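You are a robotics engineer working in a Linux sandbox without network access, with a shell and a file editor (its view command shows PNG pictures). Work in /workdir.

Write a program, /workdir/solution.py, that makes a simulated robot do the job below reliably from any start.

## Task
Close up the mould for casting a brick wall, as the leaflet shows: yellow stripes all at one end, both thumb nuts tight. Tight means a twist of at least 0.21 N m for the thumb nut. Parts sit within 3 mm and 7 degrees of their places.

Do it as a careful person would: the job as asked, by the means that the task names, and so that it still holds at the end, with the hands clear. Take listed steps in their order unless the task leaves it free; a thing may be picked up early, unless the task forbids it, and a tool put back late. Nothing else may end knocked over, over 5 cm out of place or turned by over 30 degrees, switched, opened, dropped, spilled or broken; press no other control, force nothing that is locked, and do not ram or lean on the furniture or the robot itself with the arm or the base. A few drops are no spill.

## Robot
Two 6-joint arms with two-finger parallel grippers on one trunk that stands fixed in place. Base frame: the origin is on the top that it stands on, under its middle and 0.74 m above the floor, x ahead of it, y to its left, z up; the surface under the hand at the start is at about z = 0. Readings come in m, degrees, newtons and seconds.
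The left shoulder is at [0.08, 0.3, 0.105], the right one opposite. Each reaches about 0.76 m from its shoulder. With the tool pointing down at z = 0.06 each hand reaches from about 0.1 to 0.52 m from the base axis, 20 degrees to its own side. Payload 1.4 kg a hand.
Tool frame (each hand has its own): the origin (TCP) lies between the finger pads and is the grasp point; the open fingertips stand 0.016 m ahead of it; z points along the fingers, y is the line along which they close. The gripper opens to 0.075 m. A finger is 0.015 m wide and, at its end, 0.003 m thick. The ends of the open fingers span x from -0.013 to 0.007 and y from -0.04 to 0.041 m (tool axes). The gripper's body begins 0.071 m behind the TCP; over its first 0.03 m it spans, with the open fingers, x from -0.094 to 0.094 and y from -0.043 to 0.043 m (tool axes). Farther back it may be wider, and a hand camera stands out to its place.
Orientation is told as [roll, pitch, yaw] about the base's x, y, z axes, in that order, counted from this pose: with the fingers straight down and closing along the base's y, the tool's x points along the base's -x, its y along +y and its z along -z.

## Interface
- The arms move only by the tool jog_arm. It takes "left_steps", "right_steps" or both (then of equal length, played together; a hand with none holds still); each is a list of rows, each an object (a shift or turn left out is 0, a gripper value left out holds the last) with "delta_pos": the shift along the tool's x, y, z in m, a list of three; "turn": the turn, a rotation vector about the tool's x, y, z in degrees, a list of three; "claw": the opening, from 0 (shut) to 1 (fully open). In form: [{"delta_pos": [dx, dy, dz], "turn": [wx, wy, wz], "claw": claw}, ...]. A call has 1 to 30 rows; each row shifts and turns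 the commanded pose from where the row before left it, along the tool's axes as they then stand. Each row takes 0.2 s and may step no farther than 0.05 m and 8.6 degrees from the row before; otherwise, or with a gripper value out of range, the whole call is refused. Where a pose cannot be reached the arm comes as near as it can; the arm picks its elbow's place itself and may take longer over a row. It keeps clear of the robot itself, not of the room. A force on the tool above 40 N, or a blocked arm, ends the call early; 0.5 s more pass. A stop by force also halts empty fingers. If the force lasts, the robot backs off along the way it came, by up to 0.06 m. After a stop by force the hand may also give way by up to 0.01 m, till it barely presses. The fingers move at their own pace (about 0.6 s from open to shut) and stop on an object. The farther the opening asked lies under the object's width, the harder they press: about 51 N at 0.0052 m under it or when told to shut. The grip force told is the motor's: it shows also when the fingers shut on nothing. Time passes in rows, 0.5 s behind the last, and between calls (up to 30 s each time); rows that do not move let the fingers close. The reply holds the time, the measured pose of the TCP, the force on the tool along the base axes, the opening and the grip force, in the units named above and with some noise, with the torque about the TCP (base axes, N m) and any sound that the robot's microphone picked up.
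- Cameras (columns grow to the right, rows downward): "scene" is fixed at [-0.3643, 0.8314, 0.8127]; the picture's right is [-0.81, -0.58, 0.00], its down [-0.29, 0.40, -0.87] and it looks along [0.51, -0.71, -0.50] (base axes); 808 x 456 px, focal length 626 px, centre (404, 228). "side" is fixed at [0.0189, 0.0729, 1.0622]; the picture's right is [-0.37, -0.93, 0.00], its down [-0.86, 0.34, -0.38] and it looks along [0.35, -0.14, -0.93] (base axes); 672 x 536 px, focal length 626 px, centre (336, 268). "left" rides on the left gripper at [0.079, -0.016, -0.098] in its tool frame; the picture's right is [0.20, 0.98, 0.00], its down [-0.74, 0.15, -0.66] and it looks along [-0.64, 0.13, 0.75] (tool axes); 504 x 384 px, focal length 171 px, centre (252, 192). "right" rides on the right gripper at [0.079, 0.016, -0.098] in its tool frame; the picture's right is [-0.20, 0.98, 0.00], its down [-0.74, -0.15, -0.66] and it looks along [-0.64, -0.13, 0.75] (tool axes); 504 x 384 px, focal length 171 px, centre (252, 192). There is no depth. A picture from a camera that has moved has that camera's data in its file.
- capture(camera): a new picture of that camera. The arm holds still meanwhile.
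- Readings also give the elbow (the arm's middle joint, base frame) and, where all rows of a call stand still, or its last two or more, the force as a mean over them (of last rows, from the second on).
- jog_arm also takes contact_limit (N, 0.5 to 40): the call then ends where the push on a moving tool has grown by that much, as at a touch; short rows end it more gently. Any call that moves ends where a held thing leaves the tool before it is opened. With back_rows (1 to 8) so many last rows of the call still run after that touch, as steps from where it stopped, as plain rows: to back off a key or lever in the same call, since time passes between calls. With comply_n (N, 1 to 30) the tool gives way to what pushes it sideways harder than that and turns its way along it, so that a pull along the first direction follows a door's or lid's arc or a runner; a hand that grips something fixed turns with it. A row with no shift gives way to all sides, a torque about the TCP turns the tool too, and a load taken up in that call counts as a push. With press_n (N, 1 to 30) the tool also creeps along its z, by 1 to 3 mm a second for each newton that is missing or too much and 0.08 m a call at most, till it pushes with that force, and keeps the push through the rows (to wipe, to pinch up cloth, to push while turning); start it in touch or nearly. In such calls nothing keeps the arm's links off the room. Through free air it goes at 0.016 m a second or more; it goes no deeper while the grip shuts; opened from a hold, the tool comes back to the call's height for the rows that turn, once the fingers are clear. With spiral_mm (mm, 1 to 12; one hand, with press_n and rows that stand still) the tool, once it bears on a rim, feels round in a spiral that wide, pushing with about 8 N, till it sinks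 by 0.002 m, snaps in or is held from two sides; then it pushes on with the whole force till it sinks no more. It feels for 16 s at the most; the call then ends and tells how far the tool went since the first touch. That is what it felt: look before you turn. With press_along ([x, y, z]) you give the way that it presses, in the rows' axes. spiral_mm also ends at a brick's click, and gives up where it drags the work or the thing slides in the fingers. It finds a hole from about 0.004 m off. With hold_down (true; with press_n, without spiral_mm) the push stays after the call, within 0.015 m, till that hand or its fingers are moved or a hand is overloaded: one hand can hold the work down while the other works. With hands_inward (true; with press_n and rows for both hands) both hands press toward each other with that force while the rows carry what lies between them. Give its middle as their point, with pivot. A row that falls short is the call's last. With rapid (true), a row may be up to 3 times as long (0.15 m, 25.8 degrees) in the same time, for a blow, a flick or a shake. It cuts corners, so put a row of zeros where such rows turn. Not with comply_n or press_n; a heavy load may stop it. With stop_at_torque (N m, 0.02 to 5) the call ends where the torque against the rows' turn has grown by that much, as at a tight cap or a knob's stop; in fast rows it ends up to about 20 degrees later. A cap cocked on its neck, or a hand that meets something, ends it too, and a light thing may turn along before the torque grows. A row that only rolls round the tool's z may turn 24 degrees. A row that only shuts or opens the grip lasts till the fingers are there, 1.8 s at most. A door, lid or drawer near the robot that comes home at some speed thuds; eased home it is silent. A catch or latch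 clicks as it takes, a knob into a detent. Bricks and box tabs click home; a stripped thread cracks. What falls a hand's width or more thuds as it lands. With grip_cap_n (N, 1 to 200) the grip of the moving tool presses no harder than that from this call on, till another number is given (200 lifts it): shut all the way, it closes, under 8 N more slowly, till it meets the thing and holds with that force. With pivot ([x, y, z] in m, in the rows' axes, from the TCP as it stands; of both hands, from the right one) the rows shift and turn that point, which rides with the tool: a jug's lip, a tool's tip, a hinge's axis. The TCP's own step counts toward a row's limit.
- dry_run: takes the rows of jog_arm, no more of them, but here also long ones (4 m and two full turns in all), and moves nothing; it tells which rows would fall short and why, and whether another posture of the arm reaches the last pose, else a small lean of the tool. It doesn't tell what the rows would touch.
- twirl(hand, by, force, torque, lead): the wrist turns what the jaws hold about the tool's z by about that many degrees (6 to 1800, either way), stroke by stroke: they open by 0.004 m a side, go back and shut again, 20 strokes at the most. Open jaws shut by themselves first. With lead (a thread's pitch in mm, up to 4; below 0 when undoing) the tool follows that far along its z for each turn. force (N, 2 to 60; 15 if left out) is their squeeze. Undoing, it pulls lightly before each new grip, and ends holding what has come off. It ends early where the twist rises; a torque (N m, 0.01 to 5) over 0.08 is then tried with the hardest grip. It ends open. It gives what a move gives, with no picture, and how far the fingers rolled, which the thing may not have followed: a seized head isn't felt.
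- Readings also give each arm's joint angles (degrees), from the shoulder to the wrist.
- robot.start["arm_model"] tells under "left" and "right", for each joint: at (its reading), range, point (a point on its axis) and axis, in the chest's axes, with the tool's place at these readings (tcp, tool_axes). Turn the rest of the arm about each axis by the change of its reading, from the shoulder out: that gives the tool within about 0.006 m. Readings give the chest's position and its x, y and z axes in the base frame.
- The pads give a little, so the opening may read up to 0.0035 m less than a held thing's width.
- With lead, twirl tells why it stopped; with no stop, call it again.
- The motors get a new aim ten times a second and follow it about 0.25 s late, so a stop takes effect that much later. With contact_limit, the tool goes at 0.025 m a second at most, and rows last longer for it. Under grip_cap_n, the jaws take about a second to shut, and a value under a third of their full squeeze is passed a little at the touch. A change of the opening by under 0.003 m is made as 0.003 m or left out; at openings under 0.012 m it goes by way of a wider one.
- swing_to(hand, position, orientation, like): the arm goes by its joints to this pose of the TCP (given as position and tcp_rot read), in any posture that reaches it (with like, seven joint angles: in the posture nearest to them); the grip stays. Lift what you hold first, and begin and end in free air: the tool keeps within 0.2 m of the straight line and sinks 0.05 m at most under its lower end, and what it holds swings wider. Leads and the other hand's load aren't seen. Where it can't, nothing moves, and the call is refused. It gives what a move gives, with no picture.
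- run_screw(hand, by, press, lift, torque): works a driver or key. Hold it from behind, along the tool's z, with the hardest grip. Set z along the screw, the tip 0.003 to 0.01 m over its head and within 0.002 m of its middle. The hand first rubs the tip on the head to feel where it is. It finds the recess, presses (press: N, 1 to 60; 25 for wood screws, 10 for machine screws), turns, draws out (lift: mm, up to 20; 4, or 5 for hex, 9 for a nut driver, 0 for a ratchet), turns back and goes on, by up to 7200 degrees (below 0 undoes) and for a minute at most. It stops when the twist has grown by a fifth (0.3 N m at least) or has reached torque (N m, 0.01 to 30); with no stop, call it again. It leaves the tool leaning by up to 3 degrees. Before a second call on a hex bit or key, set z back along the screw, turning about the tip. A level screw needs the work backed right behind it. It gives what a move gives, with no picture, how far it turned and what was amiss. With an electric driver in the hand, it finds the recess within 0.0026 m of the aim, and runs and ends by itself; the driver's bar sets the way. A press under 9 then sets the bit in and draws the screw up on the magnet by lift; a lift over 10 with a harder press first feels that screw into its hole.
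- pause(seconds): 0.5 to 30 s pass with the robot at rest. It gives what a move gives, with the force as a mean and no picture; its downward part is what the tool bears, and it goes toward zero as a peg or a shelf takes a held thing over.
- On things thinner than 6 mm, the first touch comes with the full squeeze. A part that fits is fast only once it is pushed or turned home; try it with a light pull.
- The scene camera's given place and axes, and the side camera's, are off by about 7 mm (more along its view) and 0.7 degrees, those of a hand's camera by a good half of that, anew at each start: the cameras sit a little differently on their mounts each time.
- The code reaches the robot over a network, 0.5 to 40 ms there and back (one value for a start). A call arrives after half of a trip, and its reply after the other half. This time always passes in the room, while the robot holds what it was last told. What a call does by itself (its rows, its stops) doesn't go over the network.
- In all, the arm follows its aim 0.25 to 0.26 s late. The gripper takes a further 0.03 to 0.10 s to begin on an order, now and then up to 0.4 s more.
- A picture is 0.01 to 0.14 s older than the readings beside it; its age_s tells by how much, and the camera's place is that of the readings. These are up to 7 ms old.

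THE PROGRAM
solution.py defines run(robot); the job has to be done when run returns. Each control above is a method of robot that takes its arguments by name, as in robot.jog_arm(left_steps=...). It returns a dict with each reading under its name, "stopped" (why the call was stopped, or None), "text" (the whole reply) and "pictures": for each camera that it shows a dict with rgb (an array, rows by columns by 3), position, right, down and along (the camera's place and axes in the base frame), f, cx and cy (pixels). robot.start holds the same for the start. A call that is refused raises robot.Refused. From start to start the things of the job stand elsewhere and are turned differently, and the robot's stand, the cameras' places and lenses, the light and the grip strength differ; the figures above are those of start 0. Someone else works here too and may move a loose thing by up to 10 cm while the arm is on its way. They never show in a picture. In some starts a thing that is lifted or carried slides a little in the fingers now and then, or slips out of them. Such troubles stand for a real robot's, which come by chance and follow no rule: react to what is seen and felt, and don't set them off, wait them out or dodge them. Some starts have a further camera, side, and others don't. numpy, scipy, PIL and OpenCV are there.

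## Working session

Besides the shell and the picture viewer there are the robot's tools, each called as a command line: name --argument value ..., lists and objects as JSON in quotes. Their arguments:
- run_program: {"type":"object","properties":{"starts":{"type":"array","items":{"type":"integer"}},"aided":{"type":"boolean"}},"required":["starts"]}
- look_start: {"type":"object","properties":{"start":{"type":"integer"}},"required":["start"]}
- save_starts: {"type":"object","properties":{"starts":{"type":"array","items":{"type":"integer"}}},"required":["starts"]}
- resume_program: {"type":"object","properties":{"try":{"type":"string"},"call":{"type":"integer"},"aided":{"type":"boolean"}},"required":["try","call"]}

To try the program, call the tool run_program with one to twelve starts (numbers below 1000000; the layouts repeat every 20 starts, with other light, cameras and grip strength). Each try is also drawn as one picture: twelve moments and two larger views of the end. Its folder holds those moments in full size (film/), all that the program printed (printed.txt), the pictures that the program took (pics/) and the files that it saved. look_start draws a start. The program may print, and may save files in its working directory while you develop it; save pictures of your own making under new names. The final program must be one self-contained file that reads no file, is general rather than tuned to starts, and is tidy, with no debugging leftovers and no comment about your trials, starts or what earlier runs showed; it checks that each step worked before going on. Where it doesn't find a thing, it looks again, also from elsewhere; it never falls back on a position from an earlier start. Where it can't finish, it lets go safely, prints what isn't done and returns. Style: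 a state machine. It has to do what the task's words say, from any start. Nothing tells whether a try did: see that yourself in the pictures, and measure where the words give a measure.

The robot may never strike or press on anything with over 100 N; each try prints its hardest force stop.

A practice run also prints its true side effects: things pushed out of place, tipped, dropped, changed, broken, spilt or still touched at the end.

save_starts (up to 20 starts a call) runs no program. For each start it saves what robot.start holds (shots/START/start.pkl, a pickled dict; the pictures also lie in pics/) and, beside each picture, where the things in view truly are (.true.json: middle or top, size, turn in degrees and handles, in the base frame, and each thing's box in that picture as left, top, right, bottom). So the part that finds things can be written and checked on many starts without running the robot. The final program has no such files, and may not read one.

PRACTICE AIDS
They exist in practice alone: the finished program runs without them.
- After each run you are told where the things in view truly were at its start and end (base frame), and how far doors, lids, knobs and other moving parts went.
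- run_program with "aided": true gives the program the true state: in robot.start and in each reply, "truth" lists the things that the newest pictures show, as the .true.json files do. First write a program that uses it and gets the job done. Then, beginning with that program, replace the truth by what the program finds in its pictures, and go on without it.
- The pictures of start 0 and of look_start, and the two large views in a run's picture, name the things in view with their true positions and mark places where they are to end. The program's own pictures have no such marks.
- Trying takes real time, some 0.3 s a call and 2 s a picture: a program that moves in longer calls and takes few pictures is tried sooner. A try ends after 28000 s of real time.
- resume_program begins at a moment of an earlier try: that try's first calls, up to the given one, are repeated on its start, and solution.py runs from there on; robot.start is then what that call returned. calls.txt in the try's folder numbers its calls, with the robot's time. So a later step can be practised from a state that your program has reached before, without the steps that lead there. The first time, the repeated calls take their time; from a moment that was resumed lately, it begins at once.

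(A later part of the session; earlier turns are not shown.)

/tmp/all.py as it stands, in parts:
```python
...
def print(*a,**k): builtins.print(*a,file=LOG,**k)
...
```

View /tmp/m.png

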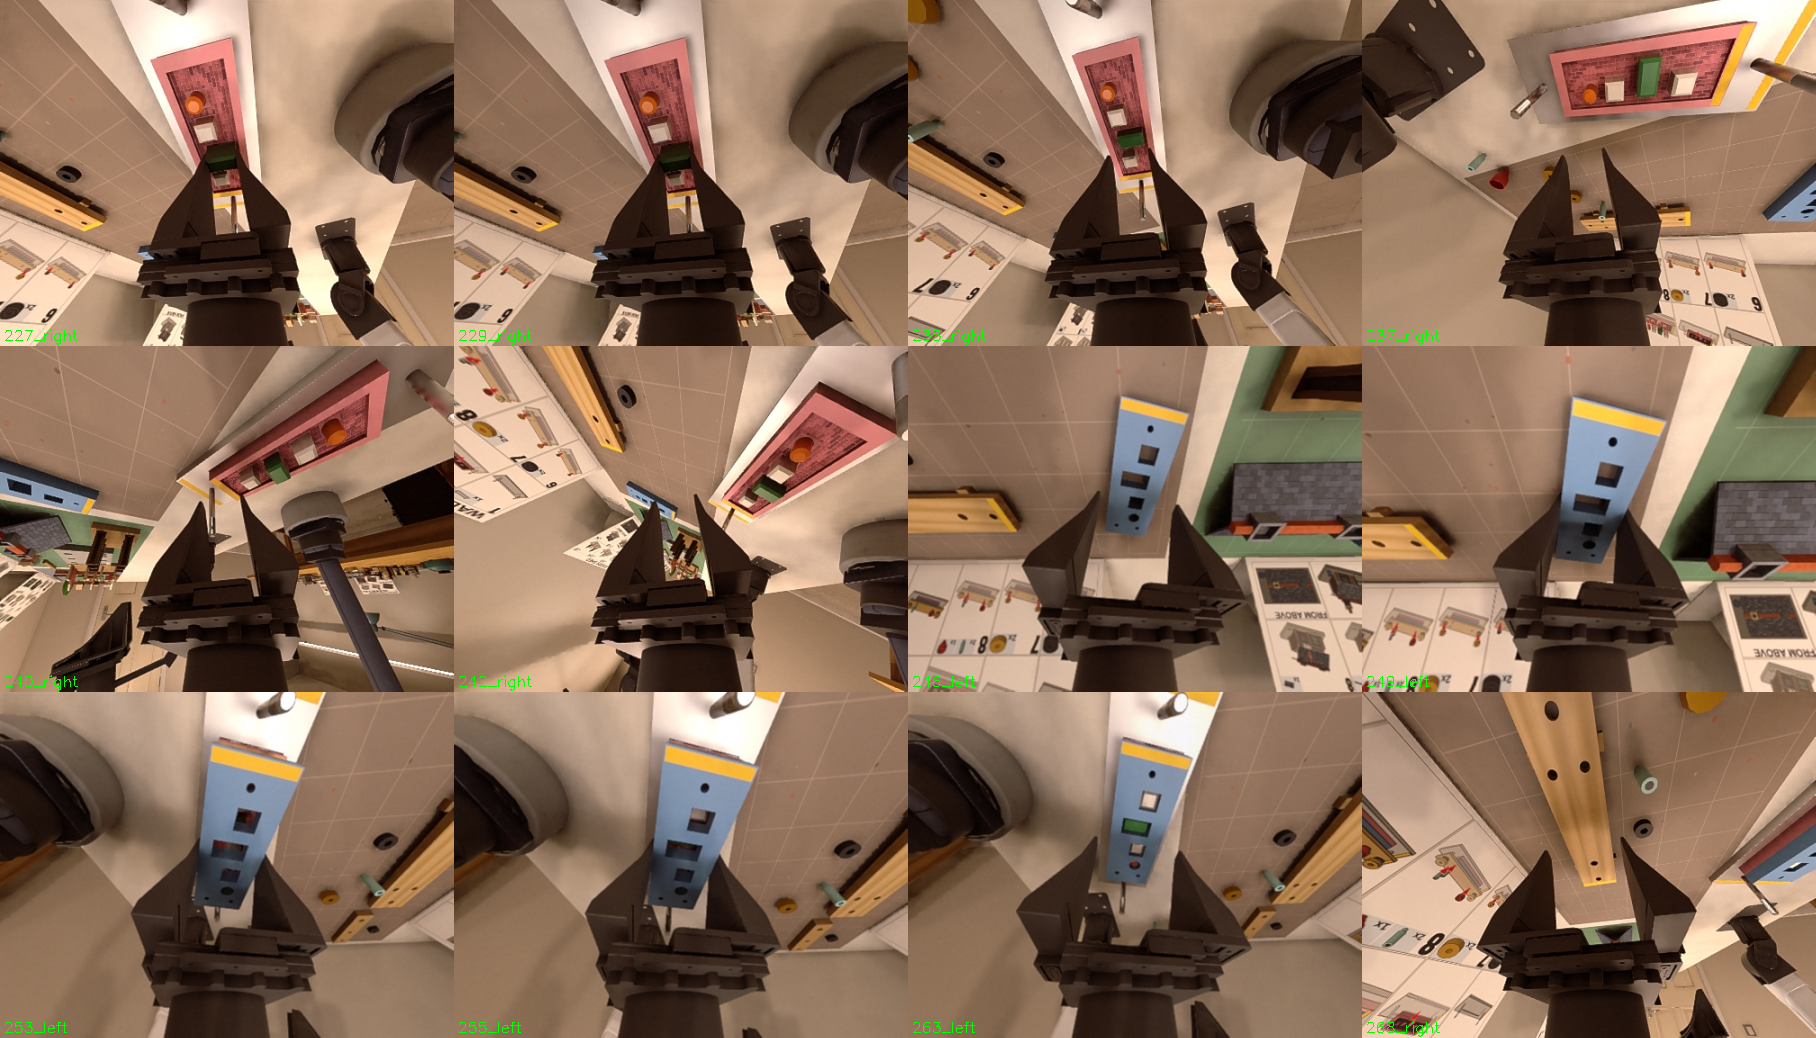

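run_program --starts '[394,395,396,397,398,399]'

```text
start 394: the program ran to its end; ended at 1007 s after 818 calls; force stops 0; side effects: none; picture: runs/069_start394/film.png
truly, at the start (base frame, m): mould clamp base middle [0.294, -0.134, 0.04], turned -88.0 degrees; lower mould half middle [0.285, 0.107, 0.009], turned -112.0 degrees; window core middle [0.409, 0.225, 0.013], turned -68.0 degrees; door core middle [0.084, 0.072, 0.013], turned 125.0 degrees; window core middle [0.187, -0.18, 0.013], turned -133.0 degrees; round vent core middle [0.364, -0.222, 0.013], turned -38.0 degrees; upper mould half middle [0.433, 0.149, 0.008], turned 3.0 degrees; plywood clamp plate middle [0.43, -0.125, 0.015], turned -90.0 degrees; pressure collar middle [0.375, -0.115, 0.005], turned -60.0 degrees; pressure collar middle [0.56, -0.384, 0.005], turned -68.0 degrees; pouring cup middle [0.193, -0.264, 0.018], turned -55.0 degrees; air riser middle [0.37, -0.162, 0.019], turned 10.0 degrees; air riser middle [0.311, -0.282, 0.019], turned 39.0 degrees; thumb nut middle [0.231, -0.373, 0.008], turned -69.0 degrees; thumb nut middle [0.312, -0.341, 0.008], turned 99.0 degrees; slate roof middle [0.43, 0.335, 0.026], turned -90.0 degrees
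truly, at the end (base frame, m): mould clamp base middle [0.293, -0.134, 0.04], turned -88.0 degrees; lower mould half middle [0.293, -0.135, 0.018], turned -88.0 degrees; window core middle [0.298, -0.155, 0.026], turned -88.0 degrees; door core middle [0.29, -0.127, 0.026], turned 92.0 degrees; window core middle [0.296, -0.099, 0.026], turned -178.0 degrees; round vent core middle [0.3, -0.178, 0.026], turned -23.0 degrees; upper mould half middle [0.293, -0.136, 0.035], turned -88.0 degrees; plywood clamp plate middle [0.293, -0.135, 0.048], turned -88.0 degrees; pressure collar middle [0.291, -0.038, 0.058], turned -102.0 degrees; pressure collar middle [0.296, -0.23, 0.058], turned -21.0 degrees; pouring cup middle [0.291, -0.077, 0.061], turned 64.0 degrees; air riser middle [0.309, -0.195, 0.063], turned 8.0 degrees; air riser middle [0.281, -0.195, 0.063], turned -160.0 degrees; thumb nut middle [0.29, -0.038, 0.07], turned -88.0 degrees; thumb nut middle [0.296, -0.23, 0.07], turned 164.0 degrees; grooved timber post middle [0.26, 0.325, 0.041], turned -90.0 degrees
The mould is closed up and both thumb nuts are tight.

start 395: the program ran to its end; ended at 971 s after 617 calls; force stops 0; side effects: none; picture: runs/069_start395/film.png
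truly, at the start (base frame, m): mould clamp base middle [0.164, -0.13, 0.04], turned -2.0 degrees; lower mould half middle [0.216, 0.019, 0.009], turned -167.0 degrees; window core middle [0.32, -0.15, 0.013], turned -10.0 degrees; door core middle [0.286, -0.217, 0.013], turned 8.0 degrees; window core middle [0.144, -0.334, 0.013], turned 96.0 degrees; round vent core middle [0.269, 0.116, 0.013], turned -128.0 degrees; upper mould half middle [0.384, -0.016, 0.008], turned -99.0 degrees; plywood clamp plate middle [0.38, -0.225, 0.015], turned -90.0 degrees; pressure collar middle [0.477, -0.447, 0.005], turned -12.0 degrees; pressure collar middle [0.303, -0.502, 0.005], turned 167.0 degrees; pouring cup middle [0.262, -0.296, 0.018], turned 81.0 degrees; air riser middle [0.216, -0.247, 0.019], turned 77.0 degrees; air riser middle [0.264, -0.255, 0.019], turned 89.0 degrees; thumb nut middle [0.301, -0.417, 0.008], turned -120.0 degrees; thumb nut middle [0.249, -0.42, 0.008], turned -5.0 degrees; slate roof middle [0.38, 0.235, 0.026], turned -90.0 degrees
truly, at the end (base frame, m): mould clamp base middle [0.164, -0.13, 0.04], turned -2.0 degrees; lower mould half middle [0.164, -0.13, 0.018], turned -2.0 degrees; window core middle [0.184, -0.127, 0.026], turned -2.0 degrees; door core middle [0.156, -0.132, 0.026], turned -2.0 degrees; window core middle [0.128, -0.124, 0.026], turned -92.0 degrees; round vent core middle [0.207, -0.125, 0.026], turned 18.0 degrees; upper mould half middle [0.165, -0.129, 0.035], turned -2.0 degrees; plywood clamp plate middle [0.163, -0.13, 0.048], turned -2.0 degrees; pressure collar middle [0.259, -0.134, 0.058], turned 116.0 degrees; pressure collar middle [0.067, -0.126, 0.058], turned -161.0 degrees; pouring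 cup middle [0.106, -0.128, 0.061], turned 87.0 degrees; air riser middle [0.223, -0.146, 0.062], turned 102.0 degrees; air riser middle [0.224, -0.118, 0.062], turned 103.0 degrees; thumb nut middle [0.259, -0.133, 0.07], turned -98.0 degrees; thumb nut middle [0.068, -0.126, 0.07], turned 19.0 degrees; grooved timber post middle [0.21, 0.273, 0.041], turned -90.0 degrees
The mould is closed up and both thumb nuts are tight.

start 396: the program ran to its end; ended at 969 s after 591 calls; force stops 0; side effects: none; picture: runs/069_start396/film.png
truly, at the start (base frame, m): mould clamp base middle [0.201, -0.109, 0.04], turned -85.0 degrees; lower mould half middle [0.134, 0.113, 0.009], turned 157.0 degrees; window core middle [0.24, 0.178, 0.013], turned 150.0 degrees; door core middle [0.409, -0.065, 0.013], turned 162.0 degrees; window core middle [0.279, 0.075, 0.013], turned -118.0 degrees; round vent core middle [0.424, 0.143, 0.013], turned 44.0 degrees; upper mould half middle [0.355, 0.105, 0.008], turned -90.0 degrees; plywood clamp plate middle [0.33, -0.125, 0.015], turned -90.0 degrees; pressure collar middle [-0.005, -0.184, 0.005], turned -127.0 degrees; pressure collar middle [0.23, -0.406, 0.005], turned -104.0 degrees; pouring cup middle [0.095, -0.073, 0.018], turned 45.0 degrees; air riser middle [-0.031, -0.28, 0.019], turned 13.0 degrees; air riser middle [0.368, -0.286, 0.019], turned -180.0 degrees; thumb nut middle [0.204, -0.296, 0.008], turned 168.0 degrees; thumb nut middle [0.374, -0.415, 0.008], turned -51.0 degrees; slate roof middle [0.33, 0.335, 0.026], turned -90.0 degrees
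truly, at the end (base frame, m): mould clamp base middle [0.201, -0.109, 0.04], turned -85.0 degrees; lower mould half middle [0.201, -0.109, 0.018], turned -85.0 degrees; window core middle [0.207, -0.128, 0.026], turned -175.0 degrees; door core middle [0.198, -0.101, 0.026], turned 95.0 degrees; window core middle [0.202, -0.073, 0.026], turned -175.0 degrees; round vent core middle [0.211, -0.151, 0.027], turned -148.0 degrees; upper mould half middle [0.202, -0.108, 0.035], turned -85.0 degrees; plywood clamp plate middle [0.202, -0.109, 0.048], turned -85.0 degrees; pressure collar middle [0.192, -0.013, 0.058], turned 126.0 degrees; pressure collar middle [0.209, -0.204, 0.058], turned -93.0 degrees; pouring cup middle [0.197, -0.051, 0.061], turned 114.0 degrees; air riser middle [0.193, -0.17, 0.063], turned 57.0 degrees; air riser middle [0.221, -0.167, 0.063], turned -162.0 degrees; thumb nut middle [0.192, -0.014, 0.07], turned 155.0 degrees; thumb nut middle [0.21, -0.205, 0.07], turned -32.0 degrees; grooved timber post middle [0.21, 0.325, 0.041], turned -90.0 degrees
The mould is closed up and both thumb nuts are tight.

start 397: the program ran to its end; ended at 1027 s after 780 calls; force stops 0; side effects: none; picture: runs/069_start397/film.png
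truly, at the start (base frame, m): mould clamp base middle [0.295, -0.12, 0.04], turned -90.0 degrees; lower mould half middle [0.158, 0.018, 0.009], turned -125.0 degrees; door core middle [0.498, 0.215, 0.013], turned 144.0 degrees; window core middle [0.496, -0.012, 0.013], turned 84.0 degrees; round vent core middle [0.384, 0.029, 0.013], turned -174.0 degrees; upper mould half middle [0.538, 0.148, 0.008], turned 6.0 degrees; plywood clamp plate middle [0.43, -0.125, 0.015], turned -90.0 degrees; pressure collar middle [0.224, -0.317, 0.005], turned 113.0 degrees; pressure collar middle [0.508, -0.163, 0.005], turned 73.0 degrees; pouring cup middle [0.373, -0.138, 0.018], turned 6.0 degrees; air riser middle [0.292, -0.423, 0.019], turned -178.0 degrees; air riser middle [0.38, -0.206, 0.019], turned 77.0 degrees; thumb nut middle [0.137, -0.211, 0.008], turned 135.0 degrees; thumb nut middle [0.218, -0.41, 0.008], turned 34.0 degrees; slate roof middle [0.43, 0.335, 0.026], turned -90.0 degrees; grooved timber post middle [0.31, 0.277, 0.041], turned -90.0 degrees
truly, at the end (base frame, m): mould clamp base middle [0.295, -0.12, 0.04], turned -90.0 degrees; lower mould half middle [0.296, -0.12, 0.018], turned -90.0 degrees; window core middle [0.3, -0.14, 0.026], turned 180.0 degrees; door core middle [0.292, -0.112, 0.026], turned 90.0 degrees; window core middle [0.299, -0.084, 0.026], turned 90.0 degrees; round vent core middle [0.301, -0.163, 0.027], turned 114.0 degrees; upper mould half middle [0.295, -0.12, 0.035], turned -90.0 degrees; plywood clamp plate middle [0.295, -0.12, 0.048], turned -90.0 degrees; pressure collar middle [0.295, -0.024, 0.058], turned 155.0 degrees; pressure collar middle [0.296, -0.215, 0.058], turned 0.0 degrees; pouring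 cup middle [0.295, -0.061, 0.061], turned 63.0 degrees; air riser middle [0.282, -0.18, 0.063], turned -114.0 degrees; air riser middle [0.31, -0.18, 0.063], turned 79.0 degrees; thumb nut middle [0.295, -0.024, 0.07], turned -168.0 degrees; thumb nut middle [0.295, -0.216, 0.07], turned 44.0 degrees; grooved timber post middle [0.26, 0.325, 0.041], turned -90.0 degrees
Trouble: the clamp plate slipped out of the right hand.
The mould is closed up and both thumb nuts are tight.

start 398: the program ran to its end; ended at 1080 s after 730 calls; force stops 0; side effects: none; picture: runs/069_start398/film.png
truly, at the start (base frame, m): mould clamp base middle [0.29, -0.121, 0.04], turned -87.0 degrees; lower mould half middle [0.242, 0.088, 0.009], turned 30.0 degrees; window core middle [0.287, 0.183, 0.013], turned -1.0 degrees; door core middle [0.438, 0.211, 0.013], turned 8.0 degrees; window core middle [0.369, -0.089, 0.013], turned -49.0 degrees; round vent core middle [0.212, -0.205, 0.013], turned -161.0 degrees; upper mould half middle [0.428, 0.085, 0.008], turned -71.0 degrees; plywood clamp plate middle [0.43, -0.125, 0.015], turned -90.0 degrees; pressure collar middle [0.176, -0.32, 0.005], turned 59.0 degrees; pressure collar middle [0.495, -0.232, 0.005], turned 95.0 degrees; pouring cup middle [0.507, -0.401, 0.018], turned -163.0 degrees; air riser middle [0.138, -0.183, 0.019], turned -79.0 degrees; air riser middle [0.238, -0.395, 0.019], turned -122.0 degrees; thumb nut middle [0.333, -0.297, 0.008], turned -138.0 degrees; thumb nut middle [0.331, -0.394, 0.008], turned 34.0 degrees; slate roof middle [0.43, 0.335, 0.026], turned -90.0 degrees
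truly, at the end (base frame, m): mould clamp base middle [0.29, -0.121, 0.04], turned -87.0 degrees; lower mould half middle [0.29, -0.121, 0.018], turned -87.0 degrees; window core middle [0.295, -0.141, 0.026], turned 3.0 degrees; door core middle [0.287, -0.113, 0.026], turned 93.0 degrees; window core middle [0.292, -0.085, 0.026], turned -87.0 degrees; round vent core middle [0.298, -0.164, 0.026], turned 175.0 degrees; upper mould half middle [0.29, -0.121, 0.035], turned -87.0 degrees; plywood clamp plate middle [0.291, -0.121, 0.048], turned -87.0 degrees; pressure collar middle [0.286, -0.026, 0.058], turned -89.0 degrees; pressure collar middle [0.296, -0.216, 0.058], turned 32.0 degrees; pouring cup middle [0.287, -0.064, 0.061], turned -102.0 degrees; air riser middle [0.28, -0.182, 0.063], turned -7.0 degrees; air riser middle [0.308, -0.18, 0.063], turned -100.0 degrees; thumb nut middle [0.286, -0.025, 0.07], turned -178.0 degrees; thumb nut middle [0.295, -0.217, 0.07], turned 52.0 degrees; grooved timber post middle [0.26, 0.373, 0.041], turned -90.0 degrees
Trouble: the lower mould half did not go in.
Trouble: the lower mould half did not go in.
Trouble: the lower mould half may not sit in its place.
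The mould is closed up and both thumb nuts are tight.

start 399: the program ran to its end; ended at 1091 s after 674 calls; force stops 0; side effects: none; picture: runs/069_start399/film.png
truly, at the start (base frame, m): mould clamp base middle [0.333, -0.302, 0.04], turned 94.0 degrees; lower mould half middle [0.307, -0.037, 0.009], turned -164.0 degrees; window core middle [0.486, -0.167, 0.013], turned -7.0 degrees; door core middle [0.24, -0.204, 0.013], turned -132.0 degrees; window core middle [0.459, -0.466, 0.013], turned 109.0 degrees; round vent core middle [0.213, -0.333, 0.013], turned -14.0 degrees; upper mould half middle [0.577, -0.027, 0.008], turned 163.0 degrees; plywood clamp plate middle [0.43, -0.325, 0.015], turned -90.0 degrees; pressure collar middle [0.194, -0.452, 0.005], turned 73.0 degrees; pressure collar middle [0.166, -0.237, 0.005], turned -134.0 degrees; pouring cup middle [0.124, -0.442, 0.018], turned -123.0 degrees; air riser middle [0.491, -0.413, 0.019], turned -69.0 degrees; air riser middle [0.482, -0.321, 0.019], turned -87.0 degrees; thumb nut middle [0.501, -0.527, 0.008], turned 165.0 degrees; water butt middle [0.475, 0.266, 0.015], turned -90.0 degrees; goods shed base middle [0.346, 0.35, 0.01], turned -90.0 degrees
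truly, at the end (base frame, m): mould clamp base middle [0.332, -0.303, 0.04], turned 94.0 degrees; lower mould half middle [0.331, -0.303, 0.018], turned 94.0 degrees; window core middle [0.326, -0.283, 0.026], turned 94.0 degrees; door core middle [0.335, -0.31, 0.026], turned 94.0 degrees; window core middle [0.329, -0.339, 0.026], turned 94.0 degrees; round vent core middle [0.323, -0.26, 0.026], turned 47.0 degrees; upper mould half middle [0.331, -0.302, 0.035], turned 94.0 degrees; plywood clamp plate middle [0.332, -0.303, 0.048], turned 94.0 degrees; pressure collar middle [0.325, -0.207, 0.058], turned 147.0 degrees; pressure collar middle [0.338, -0.398, 0.058], turned -112.0 degrees; pouring cup middle [0.336, -0.361, 0.061], turned -113.0 degrees; air riser middle [0.314, -0.244, 0.063], turned -53.0 degrees; air riser middle [0.342, -0.243, 0.063], turned -41.0 degrees; thumb nut middle [0.325, -0.207, 0.07], turned -114.0 degrees; thumb nut middle [0.338, -0.399, 0.07], turned 151.0 degrees; goods shed base middle [0.346, 0.35, 0.01], turned -90.0 degrees
Trouble: the vent core did not go in.
Trouble: the pouring cup is not where it was.
The mould is closed up and both thumb nuts are tight.
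```

```bash
cd /workdir && for d in runs/06[789]_*; do cmp solution.py $d/solution.py || echo DIFF $d; done; ls -d runs/06[789]_* | wc -l; echo "--- file access / leftovers:"; grep -nE 'open\(|pickle|imread|imwrite|np\.load|np\.save|dbg|truth|TODO|start [0-9]+' solution.py; echo "--- prints:"; grep -n 'print(' solution.py; echo "--- head:"; sed -n 1,32p solution.py; echo "--- troubles in the 20 tries:"; cat runs/06[789]_*/printed.txt | sed -E 's/the [a-z ]+ (slipped|is not where|did not go|may not sit)/X \1/; s/missed the .*/missed X/; s/out of the .*//' | sort | uniq -c; echo "tries with a slip:"; grep -l slipped runs/06[789]_*/printed.txt | wc -l; echo "tries with a seating retry:"; grep -lE 'did not go in|may not sit' runs/06[789]_*/printed.txt | wc -l
```

```text
20
--- file access / leftovers:
--- prints:
2590:        print(f"Not done: {'; '.join(undone)}." if undone else "The mould is closed up and both thumb nuts are tight.")
2613:                print(f"Trouble: {trouble}.")
--- head:
"""Close up the brick-wall mould in the order of its leaflet.

The hand cameras are calibrated on the grid of the work mat. Each part is found by its colour and
its edges, gripped, lined up over its seat by sight and lowered by feel. The thumb nuts are run down
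in turn and tightened till the wrist reads well over the twist that counts as tight.

The state machine, Job, is at the end of the file; what comes before it is what it works with.
"""

import itertools
from dataclasses import dataclass, field
from functools import cached_property, lru_cache

import cv2
import numpy as np
from numpy.linalg import inv as inverse
from scipy.sparse.csgraph import dijkstra
from scipy.spatial import cKDTree
from scipy.spatial.transform import Rotation

MM = 0.001
DEG = np.pi / 180
UP = np.array([0.0, 0.0, 1.0])


# ---------------------------------------------------------------------------
# Rigid motions. All helpers take single poses or stacks of them.
# ---------------------------------------------------------------------------

def shift(x=0.0, y=0.0, z=0.0):
    x, y, z = np.broadcast_arrays(x, y, z)
    pose = np.tile(np.eye(4), x.shape + (1, 1))
--- troubles in the 20 tries:
     20 The mould is closed up and both thumb nuts are tight.
      4 Trouble: X did not go in.
      6 Trouble: X is not where it was.
      3 Trouble: X may not sit in its place.
      7 Trouble: X slipped 
      2 Trouble: the fingers missed X
      1 Trouble: the thumb nut is not tight yet.
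tries with a slip:
6
tries with a seating retry:
4
```

```bash
cd /workdir && cmp solution.py dev/final_067.py && echo identical && python3 -c "import ast;t=ast.parse(open('solution.py').read());print('parses; run defined:',any(getattr(n,'name','')=='run' for n in t.body))" && wc -l solution.py && grep -nE "open\(|np\.load|pickle|imread|imwrite|truth" solution.py | head
```

```text
identical
parses; run defined: True
2623 solution.py
```

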